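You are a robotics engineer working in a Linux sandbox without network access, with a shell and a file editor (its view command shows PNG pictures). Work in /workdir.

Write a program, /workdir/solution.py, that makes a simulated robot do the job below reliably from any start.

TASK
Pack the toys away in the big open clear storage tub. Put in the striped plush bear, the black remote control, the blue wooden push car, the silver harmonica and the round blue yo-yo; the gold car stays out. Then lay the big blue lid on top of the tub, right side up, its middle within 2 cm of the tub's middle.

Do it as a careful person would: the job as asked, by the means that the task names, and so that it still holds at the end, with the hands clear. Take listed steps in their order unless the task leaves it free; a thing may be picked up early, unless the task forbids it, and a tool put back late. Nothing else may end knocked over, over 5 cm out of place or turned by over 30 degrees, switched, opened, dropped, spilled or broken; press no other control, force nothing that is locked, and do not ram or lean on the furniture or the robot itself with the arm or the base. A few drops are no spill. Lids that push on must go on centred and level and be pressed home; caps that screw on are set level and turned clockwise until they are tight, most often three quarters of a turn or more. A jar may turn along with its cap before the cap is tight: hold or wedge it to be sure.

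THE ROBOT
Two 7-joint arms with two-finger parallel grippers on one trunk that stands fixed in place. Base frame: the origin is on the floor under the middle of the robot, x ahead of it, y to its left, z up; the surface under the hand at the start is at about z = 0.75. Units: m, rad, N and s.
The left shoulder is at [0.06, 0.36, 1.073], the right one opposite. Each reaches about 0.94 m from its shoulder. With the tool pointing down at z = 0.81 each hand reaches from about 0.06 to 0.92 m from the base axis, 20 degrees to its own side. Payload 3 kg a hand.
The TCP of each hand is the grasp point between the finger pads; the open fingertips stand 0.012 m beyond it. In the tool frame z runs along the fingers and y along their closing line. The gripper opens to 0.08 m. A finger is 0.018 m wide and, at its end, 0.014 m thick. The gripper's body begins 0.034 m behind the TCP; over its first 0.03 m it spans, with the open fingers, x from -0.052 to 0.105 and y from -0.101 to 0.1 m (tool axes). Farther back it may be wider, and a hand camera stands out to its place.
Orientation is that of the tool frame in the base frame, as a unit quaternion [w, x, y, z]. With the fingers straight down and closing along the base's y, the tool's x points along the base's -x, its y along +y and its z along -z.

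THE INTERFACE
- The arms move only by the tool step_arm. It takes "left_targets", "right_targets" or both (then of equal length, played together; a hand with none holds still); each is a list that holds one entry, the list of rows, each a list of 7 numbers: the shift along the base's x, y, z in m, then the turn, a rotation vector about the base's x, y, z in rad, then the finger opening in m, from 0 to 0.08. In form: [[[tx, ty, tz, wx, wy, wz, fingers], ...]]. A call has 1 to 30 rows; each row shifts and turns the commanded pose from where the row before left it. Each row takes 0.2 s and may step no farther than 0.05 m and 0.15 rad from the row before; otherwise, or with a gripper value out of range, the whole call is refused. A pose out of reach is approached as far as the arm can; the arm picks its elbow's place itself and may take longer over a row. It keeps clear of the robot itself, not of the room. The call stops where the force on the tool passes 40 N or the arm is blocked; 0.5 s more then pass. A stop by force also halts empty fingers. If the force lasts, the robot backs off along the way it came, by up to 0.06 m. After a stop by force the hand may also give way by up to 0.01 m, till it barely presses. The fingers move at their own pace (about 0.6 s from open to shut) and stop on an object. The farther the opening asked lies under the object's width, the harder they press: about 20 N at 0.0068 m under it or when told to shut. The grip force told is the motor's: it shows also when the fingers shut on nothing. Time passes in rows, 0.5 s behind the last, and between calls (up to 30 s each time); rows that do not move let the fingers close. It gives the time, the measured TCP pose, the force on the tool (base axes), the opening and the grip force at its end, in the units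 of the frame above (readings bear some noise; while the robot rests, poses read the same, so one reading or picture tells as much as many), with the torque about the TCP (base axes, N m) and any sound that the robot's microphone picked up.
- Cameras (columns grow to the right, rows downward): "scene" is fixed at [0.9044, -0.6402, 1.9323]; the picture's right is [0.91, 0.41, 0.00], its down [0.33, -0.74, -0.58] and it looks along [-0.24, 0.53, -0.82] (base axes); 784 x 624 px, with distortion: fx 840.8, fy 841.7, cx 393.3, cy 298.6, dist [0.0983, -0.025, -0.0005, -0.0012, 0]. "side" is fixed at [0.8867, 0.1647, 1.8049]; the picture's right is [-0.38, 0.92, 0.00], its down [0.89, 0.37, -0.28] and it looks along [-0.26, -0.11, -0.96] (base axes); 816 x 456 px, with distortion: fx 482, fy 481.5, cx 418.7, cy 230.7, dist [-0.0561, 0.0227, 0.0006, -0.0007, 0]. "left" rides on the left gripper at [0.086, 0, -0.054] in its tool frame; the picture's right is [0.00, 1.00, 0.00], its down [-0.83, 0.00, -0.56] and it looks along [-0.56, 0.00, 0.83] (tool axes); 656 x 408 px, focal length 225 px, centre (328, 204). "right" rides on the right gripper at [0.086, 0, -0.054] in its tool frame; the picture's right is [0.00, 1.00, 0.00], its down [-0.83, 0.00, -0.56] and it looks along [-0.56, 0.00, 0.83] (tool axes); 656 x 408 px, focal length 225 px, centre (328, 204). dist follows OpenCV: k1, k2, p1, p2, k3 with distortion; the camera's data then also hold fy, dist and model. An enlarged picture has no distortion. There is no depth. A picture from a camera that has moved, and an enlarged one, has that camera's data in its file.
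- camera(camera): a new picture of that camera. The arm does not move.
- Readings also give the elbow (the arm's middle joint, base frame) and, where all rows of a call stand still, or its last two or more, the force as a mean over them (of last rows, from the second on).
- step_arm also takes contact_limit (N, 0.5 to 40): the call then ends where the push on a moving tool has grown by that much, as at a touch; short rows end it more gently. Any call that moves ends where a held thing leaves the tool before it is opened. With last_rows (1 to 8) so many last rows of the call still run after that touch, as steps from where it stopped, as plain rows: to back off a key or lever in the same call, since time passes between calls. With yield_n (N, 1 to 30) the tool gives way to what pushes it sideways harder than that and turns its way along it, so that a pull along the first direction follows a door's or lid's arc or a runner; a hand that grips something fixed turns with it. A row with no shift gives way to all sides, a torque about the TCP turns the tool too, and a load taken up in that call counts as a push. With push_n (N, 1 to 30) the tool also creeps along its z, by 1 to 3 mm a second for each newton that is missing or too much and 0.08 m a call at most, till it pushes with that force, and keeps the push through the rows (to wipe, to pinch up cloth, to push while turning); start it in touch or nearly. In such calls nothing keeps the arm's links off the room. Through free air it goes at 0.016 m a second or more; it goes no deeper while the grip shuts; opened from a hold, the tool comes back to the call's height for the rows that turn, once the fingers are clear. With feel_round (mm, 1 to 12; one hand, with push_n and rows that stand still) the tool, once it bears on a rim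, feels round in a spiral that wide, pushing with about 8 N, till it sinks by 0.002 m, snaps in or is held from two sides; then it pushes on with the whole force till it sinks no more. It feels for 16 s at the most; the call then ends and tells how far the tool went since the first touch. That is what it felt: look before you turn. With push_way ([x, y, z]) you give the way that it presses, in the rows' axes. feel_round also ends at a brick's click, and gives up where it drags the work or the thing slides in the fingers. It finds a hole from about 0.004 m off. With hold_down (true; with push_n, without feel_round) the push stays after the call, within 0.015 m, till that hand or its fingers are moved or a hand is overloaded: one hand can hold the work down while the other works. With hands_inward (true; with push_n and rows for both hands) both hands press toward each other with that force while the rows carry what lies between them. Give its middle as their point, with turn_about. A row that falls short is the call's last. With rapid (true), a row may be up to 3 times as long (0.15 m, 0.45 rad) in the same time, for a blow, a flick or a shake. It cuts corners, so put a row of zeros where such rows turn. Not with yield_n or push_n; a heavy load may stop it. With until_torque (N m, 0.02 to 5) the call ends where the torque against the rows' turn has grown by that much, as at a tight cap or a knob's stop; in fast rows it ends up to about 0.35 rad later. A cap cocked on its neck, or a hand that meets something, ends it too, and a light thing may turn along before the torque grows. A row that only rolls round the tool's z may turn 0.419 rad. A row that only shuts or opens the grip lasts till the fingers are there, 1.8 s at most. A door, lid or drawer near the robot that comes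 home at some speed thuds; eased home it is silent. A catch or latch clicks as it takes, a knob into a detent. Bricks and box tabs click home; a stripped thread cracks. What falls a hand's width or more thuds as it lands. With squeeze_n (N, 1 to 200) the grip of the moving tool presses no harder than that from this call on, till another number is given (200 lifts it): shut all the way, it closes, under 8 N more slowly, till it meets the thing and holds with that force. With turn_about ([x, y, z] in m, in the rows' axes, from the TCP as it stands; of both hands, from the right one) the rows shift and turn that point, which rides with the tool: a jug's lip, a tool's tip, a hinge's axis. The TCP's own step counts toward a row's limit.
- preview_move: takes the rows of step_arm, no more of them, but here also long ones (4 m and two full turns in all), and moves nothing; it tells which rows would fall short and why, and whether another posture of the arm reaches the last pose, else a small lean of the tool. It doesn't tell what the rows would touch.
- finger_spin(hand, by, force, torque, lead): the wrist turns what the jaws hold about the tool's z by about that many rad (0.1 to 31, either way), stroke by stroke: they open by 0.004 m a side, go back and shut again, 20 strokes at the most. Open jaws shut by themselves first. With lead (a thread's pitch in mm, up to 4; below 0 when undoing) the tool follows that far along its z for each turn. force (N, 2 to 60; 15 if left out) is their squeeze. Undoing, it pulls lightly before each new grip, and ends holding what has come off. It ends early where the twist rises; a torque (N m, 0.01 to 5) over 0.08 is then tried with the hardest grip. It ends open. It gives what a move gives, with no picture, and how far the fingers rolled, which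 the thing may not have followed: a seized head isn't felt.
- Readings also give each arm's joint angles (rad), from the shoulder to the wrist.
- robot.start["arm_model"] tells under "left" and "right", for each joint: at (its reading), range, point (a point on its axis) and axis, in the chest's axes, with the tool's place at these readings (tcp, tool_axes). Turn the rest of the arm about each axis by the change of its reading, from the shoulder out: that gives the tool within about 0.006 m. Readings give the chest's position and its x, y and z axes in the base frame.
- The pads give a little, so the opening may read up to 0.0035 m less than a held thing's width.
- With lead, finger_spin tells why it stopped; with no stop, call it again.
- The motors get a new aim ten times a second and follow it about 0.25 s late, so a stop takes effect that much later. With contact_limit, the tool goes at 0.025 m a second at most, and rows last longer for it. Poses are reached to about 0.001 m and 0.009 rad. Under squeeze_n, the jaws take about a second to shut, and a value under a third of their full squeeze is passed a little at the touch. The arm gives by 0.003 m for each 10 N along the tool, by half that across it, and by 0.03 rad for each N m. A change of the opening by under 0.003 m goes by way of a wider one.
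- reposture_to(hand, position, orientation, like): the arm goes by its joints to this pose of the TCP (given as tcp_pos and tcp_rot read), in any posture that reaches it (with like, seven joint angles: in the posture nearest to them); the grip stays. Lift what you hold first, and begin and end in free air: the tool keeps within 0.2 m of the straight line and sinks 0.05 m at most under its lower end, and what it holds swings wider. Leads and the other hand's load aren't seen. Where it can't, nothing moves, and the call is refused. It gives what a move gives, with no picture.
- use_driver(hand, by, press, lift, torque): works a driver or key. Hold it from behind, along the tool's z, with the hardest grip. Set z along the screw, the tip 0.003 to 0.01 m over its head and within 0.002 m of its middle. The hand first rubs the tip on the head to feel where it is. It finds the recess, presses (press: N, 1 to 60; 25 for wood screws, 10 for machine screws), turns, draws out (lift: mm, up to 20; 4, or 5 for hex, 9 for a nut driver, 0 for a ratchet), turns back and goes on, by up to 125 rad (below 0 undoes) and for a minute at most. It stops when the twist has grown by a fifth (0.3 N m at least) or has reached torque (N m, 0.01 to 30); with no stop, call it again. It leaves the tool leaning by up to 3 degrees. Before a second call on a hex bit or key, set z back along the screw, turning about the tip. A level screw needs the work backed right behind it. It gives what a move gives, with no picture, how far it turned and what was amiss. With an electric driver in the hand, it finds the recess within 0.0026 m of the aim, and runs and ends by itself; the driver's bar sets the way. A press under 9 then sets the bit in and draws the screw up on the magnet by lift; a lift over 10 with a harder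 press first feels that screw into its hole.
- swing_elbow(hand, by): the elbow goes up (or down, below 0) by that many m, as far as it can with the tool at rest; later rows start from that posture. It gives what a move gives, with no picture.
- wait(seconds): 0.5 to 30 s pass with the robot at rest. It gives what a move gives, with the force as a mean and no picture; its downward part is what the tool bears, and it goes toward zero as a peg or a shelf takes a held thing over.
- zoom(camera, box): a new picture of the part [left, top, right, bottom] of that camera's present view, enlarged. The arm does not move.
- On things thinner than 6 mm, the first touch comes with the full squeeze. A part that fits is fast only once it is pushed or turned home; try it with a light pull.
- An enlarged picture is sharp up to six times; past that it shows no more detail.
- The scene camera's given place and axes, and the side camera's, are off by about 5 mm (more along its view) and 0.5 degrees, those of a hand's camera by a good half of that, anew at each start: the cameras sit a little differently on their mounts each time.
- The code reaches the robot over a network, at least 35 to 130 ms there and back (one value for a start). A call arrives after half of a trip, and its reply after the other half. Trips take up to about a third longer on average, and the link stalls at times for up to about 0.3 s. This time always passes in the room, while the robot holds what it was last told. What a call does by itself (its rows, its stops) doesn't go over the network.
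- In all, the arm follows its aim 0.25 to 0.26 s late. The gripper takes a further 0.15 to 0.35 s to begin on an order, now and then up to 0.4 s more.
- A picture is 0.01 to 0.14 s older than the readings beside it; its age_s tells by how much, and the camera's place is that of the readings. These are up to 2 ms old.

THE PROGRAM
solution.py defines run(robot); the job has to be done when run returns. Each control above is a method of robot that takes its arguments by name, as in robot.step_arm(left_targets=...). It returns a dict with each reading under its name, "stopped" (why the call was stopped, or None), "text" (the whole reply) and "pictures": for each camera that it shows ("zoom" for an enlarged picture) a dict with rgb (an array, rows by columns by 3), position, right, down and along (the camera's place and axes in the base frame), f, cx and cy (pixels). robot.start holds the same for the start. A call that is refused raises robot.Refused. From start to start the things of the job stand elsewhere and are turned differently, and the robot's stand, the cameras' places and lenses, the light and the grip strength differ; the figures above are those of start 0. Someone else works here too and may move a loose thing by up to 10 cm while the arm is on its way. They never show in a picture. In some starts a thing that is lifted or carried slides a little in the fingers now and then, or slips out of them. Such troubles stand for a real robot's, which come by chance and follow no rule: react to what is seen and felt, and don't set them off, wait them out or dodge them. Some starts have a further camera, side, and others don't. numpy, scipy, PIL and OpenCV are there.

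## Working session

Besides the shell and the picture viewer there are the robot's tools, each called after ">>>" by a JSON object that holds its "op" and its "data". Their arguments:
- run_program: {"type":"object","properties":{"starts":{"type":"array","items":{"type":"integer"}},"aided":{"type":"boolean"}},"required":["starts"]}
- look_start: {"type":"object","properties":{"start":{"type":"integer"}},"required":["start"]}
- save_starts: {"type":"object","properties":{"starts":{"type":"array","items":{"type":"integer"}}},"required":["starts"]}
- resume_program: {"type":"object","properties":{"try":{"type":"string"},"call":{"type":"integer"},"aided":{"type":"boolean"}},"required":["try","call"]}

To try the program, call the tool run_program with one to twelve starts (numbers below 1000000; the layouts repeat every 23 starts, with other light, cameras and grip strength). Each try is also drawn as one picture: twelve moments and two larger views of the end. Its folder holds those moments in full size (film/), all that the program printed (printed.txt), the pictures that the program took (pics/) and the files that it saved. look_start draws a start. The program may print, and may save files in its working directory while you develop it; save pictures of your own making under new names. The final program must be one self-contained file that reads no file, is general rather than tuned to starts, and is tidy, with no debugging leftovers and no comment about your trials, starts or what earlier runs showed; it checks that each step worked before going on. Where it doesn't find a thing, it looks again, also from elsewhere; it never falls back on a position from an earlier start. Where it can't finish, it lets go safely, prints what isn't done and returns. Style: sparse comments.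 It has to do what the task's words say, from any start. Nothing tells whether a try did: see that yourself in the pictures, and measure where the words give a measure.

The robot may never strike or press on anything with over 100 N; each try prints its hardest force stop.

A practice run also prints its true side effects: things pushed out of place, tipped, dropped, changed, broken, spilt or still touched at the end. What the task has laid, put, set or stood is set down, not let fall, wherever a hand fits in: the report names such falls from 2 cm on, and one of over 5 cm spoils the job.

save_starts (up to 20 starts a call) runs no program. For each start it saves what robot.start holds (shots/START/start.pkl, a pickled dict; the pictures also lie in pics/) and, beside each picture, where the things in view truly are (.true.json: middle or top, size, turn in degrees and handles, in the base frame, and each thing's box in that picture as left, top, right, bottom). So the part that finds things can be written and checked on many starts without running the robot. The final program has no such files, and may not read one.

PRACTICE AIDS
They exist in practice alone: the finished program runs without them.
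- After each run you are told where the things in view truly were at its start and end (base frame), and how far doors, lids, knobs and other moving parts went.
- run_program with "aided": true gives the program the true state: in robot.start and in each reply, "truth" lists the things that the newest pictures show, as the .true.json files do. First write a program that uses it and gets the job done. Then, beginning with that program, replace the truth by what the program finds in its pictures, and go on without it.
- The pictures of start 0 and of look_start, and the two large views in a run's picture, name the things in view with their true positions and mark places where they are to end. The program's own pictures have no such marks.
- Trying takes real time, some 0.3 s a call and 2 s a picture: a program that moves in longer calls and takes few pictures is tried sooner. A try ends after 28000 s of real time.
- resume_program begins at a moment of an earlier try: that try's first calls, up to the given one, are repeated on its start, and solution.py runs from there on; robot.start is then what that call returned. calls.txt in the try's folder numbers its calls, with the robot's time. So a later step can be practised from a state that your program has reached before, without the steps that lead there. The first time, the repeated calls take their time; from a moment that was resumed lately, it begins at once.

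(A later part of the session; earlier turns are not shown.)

>>> {"op": "run_program", "data": {"starts": [461,444,445,475,477,456,480,466,439,442,446,447]}}

```text
start 461: the program ran to its end; ended at 463 s after 195 calls; force stops 0; side effects: none; picture: runs/099_start461/film.png
truly, at the start (base frame, m): striped plush bear middle [0.607, -0.128, 0.78]; clear storage tub middle [0.524, 0.132, 0.804], turned -168.0 degrees; blue wooden push car middle [0.939, 0.319, 0.785], turned -37.0 degrees; black remote control middle [0.817, -0.159, 0.765], turned -94.0 degrees; yo-yo middle [0.902, 0.171, 0.768], turned -148.0 degrees; harmonica middle [0.723, 0.02, 0.76], turned 86.0 degrees; blue tub lid middle [0.378, -0.19, 0.757], turned -90.0 degrees; battery middle [0.61, 0.385, 0.761], turned 3.0 degrees
truly, at the end (base frame, m): striped plush bear middle [0.459, 0.113, 0.786]; clear storage tub middle [0.524, 0.132, 0.804], turned -168.0 degrees; blue wooden push car middle [0.577, 0.147, 0.789], turned 97.0 degrees; black remote control middle [0.519, 0.167, 0.769], turned -77.0 degrees; yo-yo middle [0.527, 0.077, 0.772], turned 131.0 degrees; harmonica middle [0.516, 0.171, 0.795], turned 102.0 degrees; blue tub lid middle [0.524, 0.133, 0.857], turned -79.0 degrees; sponge middle [0.6, 0.595, 0.766]; plastic cup middle [0.725, 0.62, 0.8], turned -90.0 degrees; battery middle [0.61, 0.455, 0.761], turned -3.0 degrees; battery middle [0.61, 0.42, 0.761], turned 0.0 degrees; white battery tray middle [0.61, 0.42, 0.757], turned -90.0 degrees; small steel screwdriver middle [0.698, -0.535, 0.754], turned -149.0 degrees; rear axle middle [0.671, -0.432, 0.765], turned to -0.0 degrees (shut 0.0, open 360.0); right car door middle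 [0.729, -0.464, 0.779], turned to 0.0 degrees (shut 0.0, open 60.0); battery middle [0.61, 0.385, 0.761], turned 3.0 degrees
truly, parts that move: rear axle turns from 0 (shut) to 360 (open) degrees: -0 at the start, -0 to -0 on the way, -0 at the end; left car door turns from 0 (shut) to 60 (open) degrees: 0 at the start, 0 to 0 on the way, 0 at the end; left front wheel turns from 0 (shut) to 360 (open) degrees: 0 at the start, 0 to 0 on the way, 0 at the end; black reverse key slides from 0 (shut) to 2 (open) mm: -0 at the start, -0 to -0 on the way, -0 at the end; kitchen scale tare button slides from 0 (shut) to 2 (open) mm: -0 at the start, -0 to -0 on the way, -0 at the end; right car door turns from 0 (shut) to 60 (open) degrees: 0 at the start, 0 to 0 on the way, 0 at the end; orange forward key slides from 0 (shut) to 2 (open) mm: -0 at the start, -0 to -0 on the way, -0 at the end; surface spray bottle trigger turns from 0 (shut) to 20 (open) degrees: -0 at the start, -0 to -0 on the way, -0 at the end

start 444: the program ran to its end; ended at 538 s after 237 calls; force stops 0; side effects: none; picture: runs/099_start444/film.png
truly, at the start (base frame, m): striped plush bear middle [0.641, -0.214, 0.78]; clear storage tub middle [0.57, 0.151, 0.804], turned 86.0 degrees; blue wooden push car middle [0.742, 0.348, 0.785], turned -33.0 degrees; black remote control middle [0.771, -0.181, 0.765], turned -108.0 degrees; yo-yo middle [0.884, 0.127, 0.768], turned 110.0 degrees; harmonica middle [0.884, 0.028, 0.76], turned 141.0 degrees; blue tub lid middle [0.401, -0.14, 0.757], turned -90.0 degrees; left car door middle [0.751, -0.348, 0.779], turned to 0.0 degrees (shut 0.0, open 60.0); black reverse key middle [0.758, -0.175, 0.766], slid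 to -0.0 (shut 0.0, open 0.002); rear axle middle [0.694, -0.382, 0.765], turned to -0.0 degrees (shut 0.0, open 360.0); gold toy car middle [0.746, -0.381, 0.781], turned -89.0 degrees; orange forward key middle [0.766, -0.145, 0.767], slid to -0.0 (shut 0.0, open 0.002); right car door middle [0.752, -0.415, 0.779], turned to 0.0 degrees (shut 0.0, open 60.0); left front wheel middle [0.798, -0.344, 0.765], turned to 0.0 degrees (shut 0.0, open 360.0); battery middle [0.56, 0.435, 0.761], turned 3.0 degrees; battery middle [0.56, 0.47, 0.761], turned 0.0 degrees
truly, at the end (base frame, m): striped plush bear middle [0.503, 0.159, 0.785]; clear storage tub middle [0.571, 0.151, 0.804], turned 86.0 degrees; blue wooden push car middle [0.629, 0.158, 0.789], turned 90.0 degrees; black remote control middle [0.575, 0.182, 0.769], turned -93.0 degrees; yo-yo middle [0.558, 0.081, 0.772], turned 2.0 degrees; harmonica middle [0.575, 0.195, 0.795], turned 87.0 degrees; blue tub lid middle [0.571, 0.151, 0.857], turned -94.0 degrees; sponge middle [0.55, 0.645, 0.766]; plastic cup middle [0.675, 0.67, 0.8], turned -90.0 degrees; battery middle [0.56, 0.505, 0.761], turned -3.0 degrees; battery middle [0.56, 0.47, 0.761], turned 0.0 degrees; white battery tray middle [0.56, 0.47, 0.757], turned -90.0 degrees; battery middle [0.56, 0.435, 0.761], turned 3.0 degrees; kitchen scale tare button middle [0.729, 0.47, 0.769], slid to -0.0 (shut 0.0, open 0.002); small steel screwdriver middle [0.721, -0.485, 0.754], turned -149.0 degrees; rear axle middle [0.694, -0.382, 0.765], turned to -0.0 degrees (shut 0.0, open 360.0)
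truly, parts that move: left car door turns from 0 (shut) to 60 (open) degrees: 0 at the start, 0 to 0 on the way, 0 at the end; black reverse key slides from 0 (shut) to 2 (open) mm: -0 at the start, -0 to -0 on the way, -0 at the end; rear axle turns from 0 (shut) to 360 (open) degrees: -0 at the start, -0 to -0 on the way, -0 at the end; orange forward key slides from 0 (shut) to 2 (open) mm: -0 at the start, -0 to -0 on the way, -0 at the end; right car door turns from 0 (shut) to 60 (open) degrees: 0 at the start, 0 to 0 on the way, 0 at the end; left front wheel turns from 0 (shut) to 360 (open) degrees: 0 at the start, 0 to 0 on the way, 0 at the end; rear push car wheels turns from 0 (shut) to 360 (open) degrees: 0 at the start, -2.6 to 1.8 on the way, 1.8 at the end; front push car wheels turns from 0 (shut) to 360 (open) degrees: 0 at the start, -5.7 to 0 on the way, -0.3 at the end

start 445: the program ran to its end; ended at 414 s after 184 calls; force stops 0; side effects: none; picture: runs/099_start445/film.png
truly, at the start (base frame, m): striped plush bear middle [0.591, -0.215, 0.78]; clear storage tub middle [0.49, 0.226, 0.804], turned -90.0 degrees; blue wooden push car middle [0.847, 0.36, 0.785], turned -32.0 degrees; black remote control middle [0.758, -0.196, 0.765], turned 4.0 degrees; yo-yo middle [0.862, 0.082, 0.768], turned 140.0 degrees; harmonica middle [0.678, 0.052, 0.76], turned 108.0 degrees; blue tub lid middle [0.37, -0.094, 0.757], turned -90.0 degrees; left car door middle [0.72, -0.302, 0.779], turned to 0.0 degrees (shut 0.0, open 60.0); orange forward key middle [0.726, -0.214, 0.767], slid to -0.0 (shut 0.0, open 0.002); gold toy car middle [0.715, -0.335, 0.781], turned -89.0 degrees; rear axle middle [0.663, -0.336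, 0.765], turned to -0.0 degrees (shut 0.0, open 360.0); right car door middle [0.721, -0.369, 0.779], turned to 0.0 degrees (shut 0.0, open 60.0); left front wheel middle [0.767, -0.298, 0.765], turned to 0.0 degrees (shut 0.0, open 360.0); small steel screwdriver middle [0.691, -0.44, 0.754], turned -149.0 degrees; battery middle [0.56, 0.435, 0.761], turned 3.0 degrees; clear pencil case middle [0.867, -0.136, 0.76], turned -90.0 degrees
truly, at the end (base frame, m): striped plush bear middle [0.491, 0.161, 0.785]; clear storage tub middle [0.489, 0.226, 0.804], turned -90.0 degrees; blue wooden push car middle [0.505, 0.279, 0.789], turned 4.0 degrees; black remote control middle [0.52, 0.23, 0.769], turned 180.0 degrees; yo-yo middle [0.418, 0.213, 0.772], turned 155.0 degrees; harmonica middle [0.533, 0.234, 0.795], turned 0.0 degrees; blue tub lid middle [0.489, 0.226, 0.857], turned -90.0 degrees; sponge middle [0.55, 0.645, 0.766]; plastic cup middle [0.675, 0.67, 0.8], turned -90.0 degrees; battery middle [0.56, 0.505, 0.761], turned -3.0 degrees; battery middle [0.56, 0.47, 0.761], turned 0.0 degrees; white battery tray middle [0.56, 0.47, 0.757], turned -90.0 degrees; battery middle [0.56, 0.435, 0.761], turned 3.0 degrees; surface spray bottle trigger middle [0.844, 0.67, 0.93], turned to -0.0 degrees (shut 0.0, open 20.0); kitchen scale tare button middle [0.729, 0.47, 0.769], slid to -0.0 (shut 0.0, open 0.002); small steel screwdriver middle [0.691, -0.44, 0.754], turned -149.0 degrees
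truly, parts that move: left car door turns from 0 (shut) to 60 (open) degrees: 0 at the start, 0 to 0 on the way, 0 at the end; orange forward key slides from 0 (shut) to 2 (open) mm: -0 at the start, -0 to -0 on the way, -0 at the end; rear axle turns from 0 (shut) to 360 (open) degrees: -0 at the start, -0 to -0 on the way, -0 at the end; right car door turns from 0 (shut) to 60 (open) degrees: 0 at the start, 0 to 0 on the way, 0 at the end; left front wheel turns from 0 (shut) to 360 (open) degrees: 0 at the start, 0 to 0 on the way, 0 at the end; black reverse key slides from 0 (shut) to 2 (open) mm: -0 at the start, -0 to -0 on the way, -0 at the end; clear pencil case lid turns from 0 (shut) to 110 (open) degrees: 134.7 at the start, 134.7 to 134.7 on the way, 134.7 at the end; rear push car wheels turns from 0 (shut) to 360 (open) degrees: 0 at the start, 0 to 28.2 on the way, 28.2 at the end

start 475: the program ran to its end; ended at 530 s after 226 calls; force stops 0; side effects: none; picture: runs/099_start475/film.png
truly, at the start (base frame, m): striped plush bear middle [0.655, 0.007, 0.78]; clear storage tub middle [0.528, 0.23, 0.804], turned -90.0 degrees; blue wooden push car middle [0.922, 0.136, 0.785], turned -122.0 degrees; black remote control middle [0.796, -0.189, 0.765], turned -23.0 degrees; yo-yo middle [0.869, -0.039, 0.768], turned -92.0 degrees; harmonica middle [0.719, 0.172, 0.76], turned 40.0 degrees; blue tub lid middle [0.408, -0.09, 0.757], turned -90.0 degrees; left car door middle [0.758, -0.297, 0.779], turned to 0.0 degrees (shut 0.0, open 60.0); rear axle middle [0.701, -0.332, 0.765], turned to -0.0 degrees (shut 0.0, open 360.0); gold toy car middle [0.753, -0.331, 0.781], turned -89.0 degrees; right car door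 middle [0.759, -0.364, 0.779], turned to 0.0 degrees (shut 0.0, open 60.0); orange forward key middle [0.76, -0.191, 0.767], slid to -0.0 (shut 0.0, open 0.002); black reverse key middle [0.789, -0.201, 0.766], slid to -0.0 (shut 0.0, open 0.002); left front wheel middle [0.805, -0.294, 0.765], turned to 0.0 degrees (shut 0.0, open 360.0); battery middle [0.66, 0.485, 0.761], turned 3.0 degrees; right front wheel middle [0.807, -0.367, 0.765], turned to 0.0 degrees (shut 0.0, open 360.0)
truly, at the end (base frame, m): striped plush bear middle [0.528, 0.294, 0.784]; clear storage tub middle [0.529, 0.227, 0.804], turned -90.0 degrees; blue wooden push car middle [0.512, 0.175, 0.789], turned -180.0 degrees; black remote control middle [0.498, 0.227, 0.769], turned -1.0 degrees; yo-yo middle [0.599, 0.239, 0.772], turned 106.0 degrees; harmonica middle [0.49, 0.23, 0.795], turned -180.0 degrees; blue tub lid middle [0.529, 0.227, 0.857], turned -90.0 degrees; battery middle [0.66, 0.555, 0.761], turned -3.0 degrees; sponge middle [0.65, 0.695, 0.766]; battery middle [0.66, 0.52, 0.761], turned 0.0 degrees; white battery tray middle [0.66, 0.52, 0.757], turned -90.0 degrees; battery middle [0.66, 0.485, 0.761], turned 3.0 degrees; plastic cup middle [0.775, 0.72, 0.8], turned -90.0 degrees; small steel screwdriver middle [0.728, -0.435, 0.754], turned -149.0 degrees; kitchen scale tare button middle [0.829, 0.52, 0.769], slid to -0.0 (shut 0.0, open 0.002); right car door middle [0.759, -0.364, 0.779], turned to 0.0 degrees (shut 0.0, open 60.0)
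truly, parts that move: left car door turns from 0 (shut) to 60 (open) degrees: 0 at the start, 0 to 0 on the way, 0 at the end; rear axle turns from 0 (shut) to 360 (open) degrees: -0 at the start, -0 to -0 on the way, -0 at the end; right car door turns from 0 (shut) to 60 (open) degrees: 0 at the start, 0 to 0 on the way, 0 at the end; orange forward key slides from 0 (shut) to 2 (open) mm: -0 at the start, -0 to -0 on the way, -0 at the end; black reverse key slides from 0 (shut) to 2 (open) mm: -0 at the start, -0 to -0 on the way, -0 at the end; left front wheel turns from 0 (shut) to 360 (open) degrees: 0 at the start, 0 to 0 on the way, 0 at the end; right front wheel turns from 0 (shut) to 360 (open) degrees: 0 at the start, 0 to 0 on the way, 0 at the end; front push car wheels turns from 0 (shut) to 360 (open) degrees: 0 at the start, -67.8 to 3.9 on the way, -41.5 at the end

start 477: the program ran to its end; ended at 576 s after 251 calls; force stops 0; side effects: none; picture: runs/099_start477/film.png
truly, at the start (base frame, m): striped plush bear middle [0.604, -0.209, 0.78]; clear storage tub middle [0.49, 0.078, 0.804], turned -90.0 degrees; blue wooden push car middle [0.719, 0.204, 0.785], turned -30.0 degrees; black remote control middle [0.759, -0.182, 0.765], turned -62.0 degrees; yo-yo middle [0.88, 0.12, 0.768], turned -3.0 degrees; harmonica middle [0.881, -0.022, 0.76], turned 166.0 degrees; blue tub lid middle [0.37, -0.242, 0.757], turned -90.0 degrees; rear push car wheels middle [0.686, 0.223, 0.766], turned to 0.0 degrees (shut 0.0, open 360.0); battery middle [0.56, 0.285, 0.761], turned 3.0 degrees; kitchen scale tare button middle [0.729, 0.32, 0.769], slid to -0.0 (shut 0.0, open 0.002); battery middle [0.56, 0.32,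 0.761], turned 0.0 degrees; white battery tray middle [0.56, 0.32, 0.757], turned -90.0 degrees; front push car wheels middle [0.752, 0.185, 0.766], turned to 0.0 degrees (shut 0.0, open 360.0); battery middle [0.56, 0.355, 0.761], turned -3.0 degrees; surface spray bottle trigger middle [0.844, 0.52, 0.93], turned to -0.0 degrees (shut 0.0, open 20.0); kitchen scale middle [0.815, 0.375, 0.759], turned -90.0 degrees
truly, at the end (base frame, m): striped plush bear middle [0.494, 0.014, 0.785]; clear storage tub middle [0.492, 0.08, 0.804], turned -92.0 degrees; blue wooden push car middle [0.509, 0.133, 0.789], turned 0.0 degrees; black remote control middle [0.517, 0.07, 0.769], turned 169.0 degrees; yo-yo middle [0.428, 0.079, 0.772], turned -90.0 degrees; harmonica middle [0.533, 0.073, 0.795], turned -3.0 degrees; blue tub lid middle [0.49, 0.075, 0.865], turned -92.0 degrees; sponge middle [0.55, 0.495, 0.766]; plastic cup middle [0.675, 0.52, 0.8], turned -90.0 degrees; rear axle middle [0.663, -0.484, 0.765], turned to -0.0 degrees (shut 0.0, open 360.0); surface spray bottle trigger middle [0.844, 0.52, 0.93], turned to -0.0 degrees (shut 0.0, open 20.0); right car door middle [0.721, -0.517, 0.779], turned to 0.0 degrees (shut 0.0, open 60.0); small steel screwdriver middle [0.69, -0.587, 0.754], turned -149.0 degrees; gold toy car middle [0.715, -0.483, 0.781], turned -89.0 degrees; left car door middle [0.72, -0.45, 0.779], turned to 0.0 degrees (shut 0.0, open 60.0); microfibre cloth middle [0.501, 0.809, 0.743], its own corners [[0.346, 0.968, 0.744], [0.343, 0.665, 0.744], [0.647, 0.657, 0.743], [0.649, 0.959, 0.746]], 100% lying open
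truly, parts that move: rear push car wheels turns from 0 (shut) to 360 (open) degrees: 0 at the start, -8.4 to 23.1 on the way, 20.5 at the end; kitchen scale tare button slides from 0 (shut) to 2 (open) mm: -0 at the start, -0 to -0 on the way, -0 at the end; front push car wheels turns from 0 (shut) to 360 (open) degrees: 0 at the start, -6.6 to 272.4 on the way, 255.1 at the end; surface spray bottle trigger turns from 0 (shut) to 20 (open) degrees: -0 at the start, -0 to -0 on the way, -0 at the end; orange forward key slides from 0 (shut) to 2 (open) mm: -0 at the start, -0 to -0 on the way, -0 at the end; black reverse key slides from 0 (shut) to 2 (open) mm: -0 at the start, -0 to -0 on the way, -0 at the end; left car door turns from 0 (shut) to 60 (open) degrees: 0 at the start, 0 to 0 on the way, 0 at the end; rear axle turns from 0 (shut) to 360 (open) degrees: -0 at the start, -0 to -0 on the way, -0 at the end

start 456: the program ran to its end; ended at 442 s after 189 calls; force stops 0; side effects: none; picture: runs/099_start456/film.png
truly, at the start (base frame, m): striped plush bear middle [0.609, -0.276, 0.78]; clear storage tub middle [0.454, 0.13, 0.804], turned -90.0 degrees; blue wooden push car middle [0.626, 0.071, 0.785], turned -108.0 degrees; black remote control middle [0.743, -0.233, 0.765], turned -60.0 degrees; yo-yo middle [0.855, -0.012, 0.768], turned 80.0 degrees; harmonica middle [0.622, -0.091, 0.76], turned 54.0 degrees; blue tub lid middle [0.334, -0.19, 0.757], turned -90.0 degrees; rear push car wheels middle [0.638, 0.107, 0.766], turned to 0.0 degrees (shut 0.0, open 360.0); front push car wheels middle [0.614, 0.035, 0.766], turned to 0.0 degrees (shut 0.0, open 360.0); left car door middle [0.685, -0.398, 0.779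], turned to 0.0 degrees (shut 0.0, open 60.0); rear axle middle [0.628, -0.432, 0.765], turned to -0.0 degrees (shut 0.0, open 360.0); gold toy car middle [0.68, -0.431, 0.781], turned -89.0 degrees; orange forward key middle [0.712, -0.213, 0.767], slid to -0.0 (shut 0.0, open 0.002); right car door middle [0.686, -0.465, 0.779], turned to 0.0 degrees (shut 0.0, open 60.0); left front wheel middle [0.732, -0.394, 0.765], turned to 0.0 degrees (shut 0.0, open 360.0); battery middle [0.56, 0.385, 0.761], turned 3.0 degrees
truly, at the end (base frame, m): striped plush bear middle [0.456, 0.066, 0.786]; clear storage tub middle [0.453, 0.134, 0.804], turned -91.0 degrees; blue wooden push car middle [0.448, 0.192, 0.789], turned -180.0 degrees; black remote control middle [0.423, 0.14, 0.769], turned 1.0 degrees; yo-yo middle [0.513, 0.138, 0.772], turned 53.0 degrees; harmonica middle [0.419, 0.138, 0.795], turned 180.0 degrees; blue tub lid middle [0.453, 0.134, 0.857], turned -91.0 degrees; sponge middle [0.55, 0.595, 0.766]; plastic cup middle [0.675, 0.62, 0.8], turned -90.0 degrees; battery middle [0.56, 0.455, 0.761], turned -3.0 degrees; surface spray bottle trigger middle [0.844, 0.62, 0.93], turned to -0.0 degrees (shut 0.0, open 20.0); small steel screwdriver middle [0.655, -0.535, 0.754], turned -149.0 degrees; battery middle [0.56, 0.42, 0.761], turned 0.0 degrees; right car door middle [0.686, -0.465, 0.779], turned to 0.0 degrees (shut 0.0, open 60.0); rear axle middle [0.628, -0.432, 0.765], turned to -0.0 degrees (shut 0.0, open 360.0); white battery tray middle [0.56, 0.42, 0.757], turned -90.0 degrees
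truly, parts that move: rear push car wheels turns from 0 (shut) to 360 (open) degrees: 0 at the start, -10.5 to 0 on the way, -9.1 at the end; front push car wheels turns from 0 (shut) to 360 (open) degrees: 0 at the start, -9.4 to 0 on the way, -6.3 at the end; left car door turns from 0 (shut) to 60 (open) degrees: 0 at the start, 0 to 0 on the way, 0 at the end; rear axle turns from 0 (shut) to 360 (open) degrees: -0 at the start, -0 to -0 on the way, -0 at the end; orange forward key slides from 0 (shut) to 2 (open) mm: -0 at the start, -0 to -0 on the way, -0 at the end; right car door turns from 0 (shut) to 60 (open) degrees: 0 at the start, 0 to 0 on the way, 0 at the end; left front wheel turns from 0 (shut) to 360 (open) degrees: 0 at the start, 0 to 0 on the way, 0 at the end; black reverse key slides from 0 (shut) to 2 (open) mm: -0 at the start, -0 to -0 on the way, -0 at the end

start 480: the program ran to its end; ended at 474 s after 196 calls; force stops 0; side effects: none; picture: runs/099_start480/film.png
truly, at the start (base frame, m): striped plush bear middle [0.502, -0.37, 0.78]; clear storage tub middle [0.487, 0.186, 0.804], turned 109.0 degrees; blue wooden push car middle [0.852, 0.381, 0.785], turned -1.0 degrees; black remote control middle [0.713, -0.092, 0.765], turned 3.0 degrees; yo-yo middle [0.875, 0.132, 0.768], turned 96.0 degrees; harmonica middle [0.691, 0.054, 0.76], turned -64.0 degrees; blue tub lid middle [0.37, -0.167, 0.757], turned -90.0 degrees; battery middle [0.56, 0.485, 0.761], turned 3.0 degrees; battery middle [0.56, 0.52, 0.761], turned 0.0 degrees; white battery tray middle [0.56, 0.52, 0.757], turned -90.0 degrees; left car door middle [0.72, -0.375, 0.779], turned to 0.0 degrees (shut 0.0, open 60.0)
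truly, at the end (base frame, m): striped plush bear middle [0.424, 0.164, 0.785]; clear storage tub middle [0.486, 0.187, 0.804], turned 109.0 degrees; blue wooden push car middle [0.53, 0.21, 0.789], turned 110.0 degrees; black remote control middle [0.478, 0.215, 0.769], turned -71.0 degrees; yo-yo middle [0.508, 0.121, 0.772], turned 18.0 degrees; harmonica middle [0.475, 0.227, 0.795], turned -70.0 degrees; blue tub lid middle [0.486, 0.187, 0.857], turned -72.0 degrees; battery middle [0.56, 0.555, 0.761], turned -3.0 degrees; sponge middle [0.55, 0.695, 0.766]; battery middle [0.56, 0.52, 0.761], turned 0.0 degrees; white battery tray middle [0.56, 0.52, 0.757], turned -90.0 degrees; battery middle [0.56, 0.485, 0.761], turned 3.0 degrees; plastic cup middle [0.675, 0.72, 0.8], turned -90.0 degrees; surface spray bottle trigger middle [0.844, 0.72, 0.93], turned to -0.0 degrees (shut 0.0, open 20.0); kitchen scale tare button middle [0.729, 0.52, 0.769], slid to -0.0 (shut 0.0, open 0.002); small steel screwdriver middle [0.691, -0.513, 0.754], turned -149.0 degrees
truly, parts that move: left car door turns from 0 (shut) to 60 (open) degrees: 0 at the start, 0 to 0 on the way, 0 at the end; rear axle turns from 0 (shut) to 360 (open) degrees: -0 at the start, -0 to -0 on the way, -0 at the end; left front wheel turns from 0 (shut) to 360 (open) degrees: 0 at the start, 0 to 0 on the way, 0 at the end; orange forward key slides from 0 (shut) to 2 (open) mm: -0 at the start, -0 to -0 on the way, -0 at the end; rear push car wheels turns from 0 (shut) to 360 (open) degrees: 0 at the start, -5.1 to 0.6 on the way, -5.1 at the end; right car door turns from 0 (shut) to 60 (open) degrees: 0 at the start, 0 to 0 on the way, 0 at the end; black reverse key slides from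 0 (shut) to 2 (open) mm: -0 at the start, -0 to -0 on the way, -0 at the end; clear pencil case lid turns from 0 (shut) to 110 (open) degrees: 134.7 at the start, 134.7 to 134.7 on the way, 134.7 at the end

start 466: the program ran to its end; ended at 515 s after 233 calls; force stops 0; side effects: none; picture: runs/099_start466/film.png
truly, at the start (base frame, m): striped plush bear middle [0.601, -0.128, 0.78]; clear storage tub middle [0.47, 0.224, 0.804], turned -83.0 degrees; blue wooden push car middle [0.718, 0.311, 0.785], turned 81.0 degrees; black remote control middle [0.74, -0.226, 0.765], turned 79.0 degrees; yo-yo middle [0.867, 0.026, 0.768], turned -90.0 degrees; harmonica middle [0.713, 0.006, 0.76], turned 92.0 degrees; blue tub lid middle [0.337, -0.14, 0.757], turned -90.0 degrees; left car door middle [0.687, -0.348, 0.779], turned to 0.0 degrees (shut 0.0, open 60.0); left front wheel middle [0.734, -0.344, 0.765], turned to 0.0 degrees (shut 0.0, open 360.0); gold toy car middle [0.682, -0.381, 0.781], turned -89.0 degrees; rear axle middle [0.63, -0.382, 0.765], turned to -0.0 degrees (shut 0.0, open 360.0); right car door middle [0.688, -0.415, 0.779], turned to 0.0 degrees (shut 0.0, open 60.0); clear pencil case middle [0.867, -0.136, 0.76], turned -90.0 degrees; clear pencil case lid middle [0.931, -0.136, 0.791], turned to 134.7 degrees (shut 0.0, open 110.0); battery middle [0.56, 0.435, 0.761], turned 3.0 degrees; front push car wheels middle [0.724, 0.348, 0.766], turned to 0.0 degrees (shut 0.0, open 360.0)
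truly, at the end (base frame, m): striped plush bear middle [0.402, 0.212, 0.785]; clear storage tub middle [0.47, 0.225, 0.804], turned -83.0 degrees; blue wooden push car middle [0.529, 0.227, 0.789], turned -84.0 degrees; black remote control middle [0.478, 0.199, 0.769], turned 99.0 degrees; yo-yo middle [0.446, 0.285, 0.772], turned -176.0 degrees; harmonica middle [0.478, 0.19, 0.795], turned 97.0 degrees; blue tub lid middle [0.47, 0.225, 0.857], turned -82.0 degrees; sponge middle [0.55, 0.645, 0.766]; plastic cup middle [0.675, 0.67, 0.8], turned -90.0 degrees; battery middle [0.56, 0.505, 0.761], turned -3.0 degrees; battery middle [0.56, 0.47, 0.761], turned 0.0 degrees; white battery tray middle [0.56, 0.47, 0.757], turned -90.0 degrees; battery middle [0.56, 0.435, 0.761], turned 3.0 degrees; surface spray bottle trigger middle [0.844, 0.67, 0.93], turned to -0.0 degrees (shut 0.0, open 20.0); small steel screwdriver middle [0.657, -0.485, 0.754], turned -149.0 degrees; right car door middle [0.688, -0.415, 0.779], turned to 0.0 degrees (shut 0.0, open 60.0)
truly, parts that move: left car door turns from 0 (shut) to 60 (open) degrees: 0 at the start, 0 to 0 on the way, 0 at the end; left front wheel turns from 0 (shut) to 360 (open) degrees: 0 at the start, 0 to 0 on the way, 0 at the end; rear axle turns from 0 (shut) to 360 (open) degrees: -0 at the start, -0 to -0 on the way, -0 at the end; right car door turns from 0 (shut) to 60 (open) degrees: 0 at the start, 0 to 0 on the way, 0 at the end; clear pencil case lid turns from 0 (shut) to 110 (open) degrees: 134.7 at the start, 134.7 to 134.7 on the way, 134.7 at the end; front push car wheels turns from 0 (shut) to 360 (open) degrees: 0 at the start, -3.5 to 4.2 on the way, 0 at the end; rear push car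 wheels turns from 0 (shut) to 360 (open) degrees: 0 at the start, -12.3 to 0 on the way, -7.8 at the end; blue pencil case lid turns from 0 (shut) to 110 (open) degrees: -0 at the start, -0 to -0 on the way, -0 at the end

start 439: the program ran to its end; ended at 438 s after 186 calls; force stops 0; side effects: none; picture: runs/099_start439/film.png
truly, at the start (base frame, m): striped plush bear middle [0.601, -0.147, 0.78]; clear storage tub middle [0.49, 0.112, 0.804], turned -90.0 degrees; blue wooden push car middle [0.583, 0.287, 0.785], turned 173.0 degrees; black remote control middle [0.696, -0.261, 0.765], turned 154.0 degrees; yo-yo middle [0.67, 0.163, 0.768], turned -131.0 degrees; harmonica middle [0.679, 0.059, 0.76], turned -82.0 degrees; blue tub lid middle [0.37, -0.208, 0.757], turned -90.0 degrees; rear push car wheels middle [0.621, 0.282, 0.766], turned to 0.0 degrees (shut 0.0, open 360.0); front push car wheels middle [0.545, 0.292, 0.766], turned to 0.0 degrees (shut 0.0, open 360.0); battery middle [0.56, 0.435, 0.761], turned 3.0 degrees; kitchen scale tare button middle [0.729, 0.47, 0.769], slid to -0.0 (shut 0.0, open 0.002); battery middle [0.56, 0.47, 0.761], turned 0.0 degrees; white battery tray middle [0.56, 0.47, 0.757], turned -90.0 degrees; battery middle [0.56, 0.505, 0.761], turned -3.0 degrees
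truly, at the end (base frame, m): striped plush bear middle [0.504, 0.056, 0.787]; clear storage tub middle [0.489, 0.112, 0.804], turned -90.0 degrees; blue wooden push car middle [0.504, 0.17, 0.789], turned -4.0 degrees; black remote control middle [0.524, 0.114, 0.769], turned -180.0 degrees; yo-yo middle [0.421, 0.099, 0.772], turned -126.0 degrees; harmonica middle [0.526, 0.116, 0.795], turned 0.0 degrees; blue tub lid middle [0.489, 0.113, 0.857], turned -86.0 degrees; sponge middle [0.55, 0.645, 0.766]; plastic cup middle [0.675, 0.67, 0.8], turned -90.0 degrees; battery middle [0.56, 0.505, 0.761], turned -3.0 degrees; battery middle [0.56, 0.47, 0.761], turned 0.0 degrees; white battery tray middle [0.56, 0.47, 0.757], turned -90.0 degrees; battery middle [0.56, 0.435, 0.761], turned 3.0 degrees; surface spray bottle trigger middle [0.844, 0.67, 0.93], turned to -0.0 degrees (shut 0.0, open 20.0); rear axle middle [0.663, -0.45, 0.765], turned to -0.0 degrees (shut 0.0, open 360.0); small steel screwdriver middle [0.691, -0.553, 0.754], turned -149.0 degrees
truly, parts that move: rear push car wheels turns from 0 (shut) to 360 (open) degrees: 0 at the start, -3.3 to 19.4 on the way, 19.4 at the end; front push car wheels turns from 0 (shut) to 360 (open) degrees: 0 at the start, -4.9 to 18.1 on the way, 18.1 at the end; kitchen scale tare button slides from 0 (shut) to 2 (open) mm: -0 at the start, -0 to -0 on the way, -0 at the end; black reverse key slides from 0 (shut) to 2 (open) mm: -0 at the start, -0 to -0 on the way, -0 at the end; orange forward key slides from 0 (shut) to 2 (open) mm: -0 at the start, -0 to -0 on the way, -0 at the end; rear axle turns from 0 (shut) to 360 (open) degrees: -0 at the start, -0 to -0 on the way, -0 at the end; left car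 door turns from 0 (shut) to 60 (open) degrees: 0 at the start, 0 to 0 on the way, 0 at the end; clear pencil case lid turns from 0 (shut) to 110 (open) degrees: 134.7 at the start, 134.7 to 134.7 on the way, 134.7 at the end

start 442: the program ran to its end; ended at 383 s after 165 calls; force stops 0; side effects: none; picture: runs/099_start442/film.png
truly, at the start (base frame, m): striped plush bear middle [0.647, -0.083, 0.78]; clear storage tub middle [0.513, 0.163, 0.804], turned -4.0 degrees; blue wooden push car middle [0.777, 0.265, 0.785], turned -119.0 degrees; black remote control middle [0.643, -0.251, 0.765], turned -85.0 degrees; yo-yo middle [0.774, 0.149, 0.768], turned 30.0 degrees; harmonica middle [0.83, 0.037, 0.76], turned -58.0 degrees; blue tub lid middle [0.414, -0.19, 0.757], turned -90.0 degrees; black reverse key middle [0.629, -0.25, 0.766], slid to -0.0 (shut 0.0, open 0.002); orange forward key middle [0.625, -0.22, 0.767], slid to -0.0 (shut 0.0, open 0.002); battery middle [0.56, 0.385, 0.761], turned 3.0 degrees; battery middle [0.56, 0.42, 0.761], turned 0.0 degrees; white battery tray middle [0.56, 0.42, 0.757], turned -90.0 degrees; left car door middle [0.765, -0.398, 0.779], turned to 0.0 degrees (shut 0.0, open 60.0); battery middle [0.56, 0.455, 0.761], turned -3.0 degrees; rear axle middle [0.708, -0.432, 0.765], turned to -0.0 degrees (shut 0.0, open 360.0); gold toy car middle [0.76, -0.431, 0.781], turned -89.0 degrees
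truly, at the end (base frame, m): striped plush bear middle [0.51, 0.227, 0.785]; clear storage tub middle [0.512, 0.158, 0.804], turned -3.0 degrees; blue wooden push car middle [0.501, 0.1, 0.789], turned 175.0 degrees; black remote control middle [0.479, 0.16, 0.769], turned -2.0 degrees; yo-yo middle [0.569, 0.172, 0.772], turned 8.0 degrees; harmonica middle [0.476, 0.159, 0.795], turned 176.0 degrees; blue tub lid middle [0.512, 0.159, 0.857], turned -94.0 degrees; sponge middle [0.55, 0.595, 0.766]; plastic cup middle [0.675, 0.62, 0.8], turned -90.0 degrees; battery middle [0.56, 0.455, 0.761], turned -3.0 degrees; surface spray bottle trigger middle [0.844, 0.62, 0.93], turned to -0.0 degrees (shut 0.0, open 20.0); battery middle [0.56, 0.42, 0.761], turned 0.0 degrees; white battery tray middle [0.56, 0.42, 0.757], turned -90.0 degrees; battery middle [0.56, 0.385, 0.761], turned 3.0 degrees; rear axle middle [0.708, -0.432, 0.765], turned to -0.0 degrees (shut 0.0, open 360.0); small steel screwdriver middle [0.735, -0.535, 0.754], turned -149.0 degrees
truly, parts that move: black reverse key slides from 0 (shut) to 2 (open) mm: -0 at the start, -0 to -0 on the way, -0 at the end; orange forward key slides from 0 (shut) to 2 (open) mm: -0 at the start, -0 to -0 on the way, -0 at the end; left car door turns from 0 (shut) to 60 (open) degrees: 0 at the start, 0 to 0 on the way, 0 at the end; rear axle turns from 0 (shut) to 360 (open) degrees: -0 at the start, -0 to -0 on the way, -0 at the end; front push car wheels turns from 0 (shut) to 360 (open) degrees: 0 at the start, -3.9 to 1.1 on the way, -3.4 at the end; kitchen scale tare button slides from 0 (shut) to 2 (open) mm: -0 at the start, -0 to -0 on the way, -0 at the end; rear push car wheels turns from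 0 (shut) to 360 (open) degrees: 0 at the start, 0 to 5.8 on the way, 2.3 at the end; clear pencil case lid turns from 0 (shut) to 110 (open) degrees: 134.7 at the start, 134.7 to 134.7 on the way, 134.7 at the end

start 446: the program ran to its end; ended at 383 s after 164 calls; force stops 0; side effects: none; picture: runs/099_start446/film.png
truly, at the start (base frame, m): striped plush bear middle [0.675, -0.039, 0.78]; clear storage tub middle [0.453, 0.13, 0.804], turned -90.0 degrees; blue wooden push car middle [0.676, 0.138, 0.785], turned 18.0 degrees; black remote control middle [0.651, -0.29, 0.765], turned -177.0 degrees; yo-yo middle [0.791, 0.268, 0.768], turned -146.0 degrees; harmonica middle [0.835, 0.084, 0.76], turned -133.0 degrees; blue tub lid middle [0.333, -0.19, 0.757], turned -90.0 degrees; rear push car wheels middle [0.64, 0.126, 0.766], turned to -0.0 degrees (shut 0.0, open 360.0); front push car wheels middle [0.712, 0.15, 0.766], turned to -0.0 degrees (shut 0.0, open 360.0); battery middle [0.56, 0.385, 0.761], turned 3.0 degrees; black reverse key middle [0.652, -0.275, 0.766], slid to -0.0 (shut 0.0, open 0.002); battery middle [0.56, 0.42, 0.761], turned 0.0 degrees; orange forward key middle [0.683, -0.272, 0.767], slid to -0.0 (shut 0.0, open 0.002); white battery tray middle [0.56, 0.42, 0.757], turned -90.0 degrees; battery middle [0.56, 0.455, 0.761], turned -3.0 degrees; kitchen scale tare button middle [0.729, 0.42, 0.769], slid to -0.0 (shut 0.0, open 0.002)
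truly, at the end (base frame, m): striped plush bear middle [0.386, 0.123, 0.786]; clear storage tub middle [0.453, 0.129, 0.804], turned -90.0 degrees; blue wooden push car middle [0.51, 0.141, 0.789], turned 91.0 degrees; black remote control middle [0.458, 0.163, 0.769], turned -89.0 degrees; yo-yo middle [0.454, 0.059, 0.772], turned 116.0 degrees; harmonica middle [0.459, 0.166, 0.795], turned -91.0 degrees; blue tub lid middle [0.453, 0.128, 0.857], turned -91.0 degrees; sponge middle [0.55, 0.595, 0.766]; plastic cup middle [0.675, 0.62, 0.8], turned -90.0 degrees; battery middle [0.56, 0.455, 0.761], turned -3.0 degrees; surface spray bottle trigger middle [0.844, 0.62, 0.93], turned to -0.0 degrees (shut 0.0, open 20.0); small steel screwdriver middle [0.654, -0.535, 0.754], turned -149.0 degrees; battery middle [0.56, 0.42, 0.761], turned 0.0 degrees; right car door middle [0.685, -0.465, 0.779], turned to 0.0 degrees (shut 0.0, open 60.0); rear axle middle [0.627, -0.432, 0.765], turned to -0.0 degrees (shut 0.0, open 360.0); white battery tray middle [0.56, 0.42, 0.757], turned -90.0 degrees
truly, parts that move: rear push car wheels turns from 0 (shut) to 360 (open) degrees: -0 at the start, -19.1 to 0.2 on the way, -16.8 at the end; front push car wheels turns from 0 (shut) to 360 (open) degrees: -0 at the start, -6.5 to 0.2 on the way, -2 at the end; black reverse key slides from 0 (shut) to 2 (open) mm: -0 at the start, -0 to -0 on the way, -0 at the end; orange forward key slides from 0 (shut) to 2 (open) mm: -0 at the start, -0 to -0 on the way, -0 at the end; kitchen scale tare button slides from 0 (shut) to 2 (open) mm: -0 at the start, -0 to -0 on the way, -0 at the end; rear axle turns from 0 (shut) to 360 (open) degrees: -0 at the start, -0 to -0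 on the way, -0 at the end; left car door turns from 0 (shut) to 60 (open) degrees: 0 at the start, 0 to 0 on the way, 0 at the end; left front wheel turns from 0 (shut) to 360 (open) degrees: 0 at the start, 0 to 0 on the way, 0 at the end

start 447: the program ran to its end; ended at 471 s after 203 calls; force stops 0; side effects: none; picture: runs/099_start447/film.png
truly, at the start (base frame, m): striped plush bear middle [0.593, -0.158, 0.78]; clear storage tub middle [0.525, 0.224, 0.804], turned 124.0 degrees; blue wooden push car middle [0.932, 0.156, 0.785], turned 108.0 degrees; black remote control middle [0.805, -0.13, 0.765], turned -145.0 degrees; yo-yo middle [0.791, 0.248, 0.768], turned 71.0 degrees; harmonica middle [0.832, 0.085, 0.76], turned 45.0 degrees; blue tub lid middle [0.383, -0.14, 0.757], turned -90.0 degrees; battery middle [0.61, 0.435, 0.761], turned 3.0 degrees; battery middle [0.61, 0.47, 0.761], turned 0.0 degrees; white battery tray middle [0.61, 0.47, 0.757], turned -90.0 degrees; battery middle [0.61, 0.505, 0.761], turned -3.0 degrees; orange forward key middle [0.823, -0.098, 0.767], slid to -0.0 (shut 0.0, open 0.002); left car door middle [0.733, -0.347, 0.779], turned to 0.0 degrees (shut 0.0, open 60.0); rear axle middle [0.676, -0.382, 0.765], turned to -0.0 degrees (shut 0.0, open 360.0); kitchen scale tare button middle [0.779, 0.47, 0.769], slid to -0.0 (shut 0.0, open 0.002); gold toy car middle [0.728, -0.381, 0.781], turned -89.0 degrees
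truly, at the end (base frame, m): striped plush bear middle [0.569, 0.173, 0.786]; clear storage tub middle [0.524, 0.224, 0.804], turned 124.0 degrees; blue wooden push car middle [0.483, 0.264, 0.789], turned 34.0 degrees; black remote control middle [0.492, 0.211, 0.769], turned 34.0 degrees; yo-yo middle [0.576, 0.26, 0.772], turned -95.0 degrees; harmonica middle [0.497, 0.204, 0.795], turned -146.0 degrees; blue tub lid middle [0.524, 0.224, 0.857], turned -55.0 degrees; sponge middle [0.6, 0.645, 0.766]; battery middle [0.61, 0.505, 0.761], turned -3.0 degrees; battery middle [0.61, 0.47, 0.761], turned 0.0 degrees; plastic cup middle [0.725, 0.67, 0.8], turned -90.0 degrees; white battery tray middle [0.61, 0.47, 0.757], turned -90.0 degrees; battery middle [0.61, 0.435, 0.761], turned 3.0 degrees; small steel screwdriver middle [0.703, -0.485, 0.754], turned -149.0 degrees; surface spray bottle trigger middle [0.894, 0.67, 0.93], turned to -0.0 degrees (shut 0.0, open 20.0); right car door middle [0.734, -0.414, 0.779], turned to 0.0 degrees (shut 0.0, open 60.0)
truly, parts that move: orange forward key slides from 0 (shut) to 2 (open) mm: -0 at the start, -0 to -0 on the way, -0 at the end; left car door turns from 0 (shut) to 60 (open) degrees: 0 at the start, 0 to 0 on the way, 0 at the end; rear axle turns from 0 (shut) to 360 (open) degrees: -0 at the start, -0 to -0 on the way, -0 at the end; kitchen scale tare button slides from 0 (shut) to 2 (open) mm: -0 at the start, -0 to -0 on the way, -0 at the end; right car door turns from 0 (shut) to 60 (open) degrees: 0 at the start, 0 to 0 on the way, 0 at the end; left front wheel turns from 0 (shut) to 360 (open) degrees: 0 at the start, 0 to 0 on the way, 0 at the end; black reverse key slides from 0 (shut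) to 2 (open) mm: -0 at the start, -0 to -0 on the way, -0 at the end; front push car wheels turns from 0 (shut) to 360 (open) degrees: 0 at the start, -1.1 to 58.5 on the way, 58.5 at the end
```

```bash
cd /workdir && md5sum solution.py dev/v11.py && wc -l solution.py && ls && ls runs 2>/dev/null | tail -5
```

```text
fb007bf0d5847f6943af778cf25cf903  solution.py
fb007bf0d5847f6943af778cf25cf903  dev/v11.py
1961 solution.py
dev
pics
runs
shots
solution.py
src
start0
v
099_start461
099_start466
099_start475
099_start477
099_start480
```

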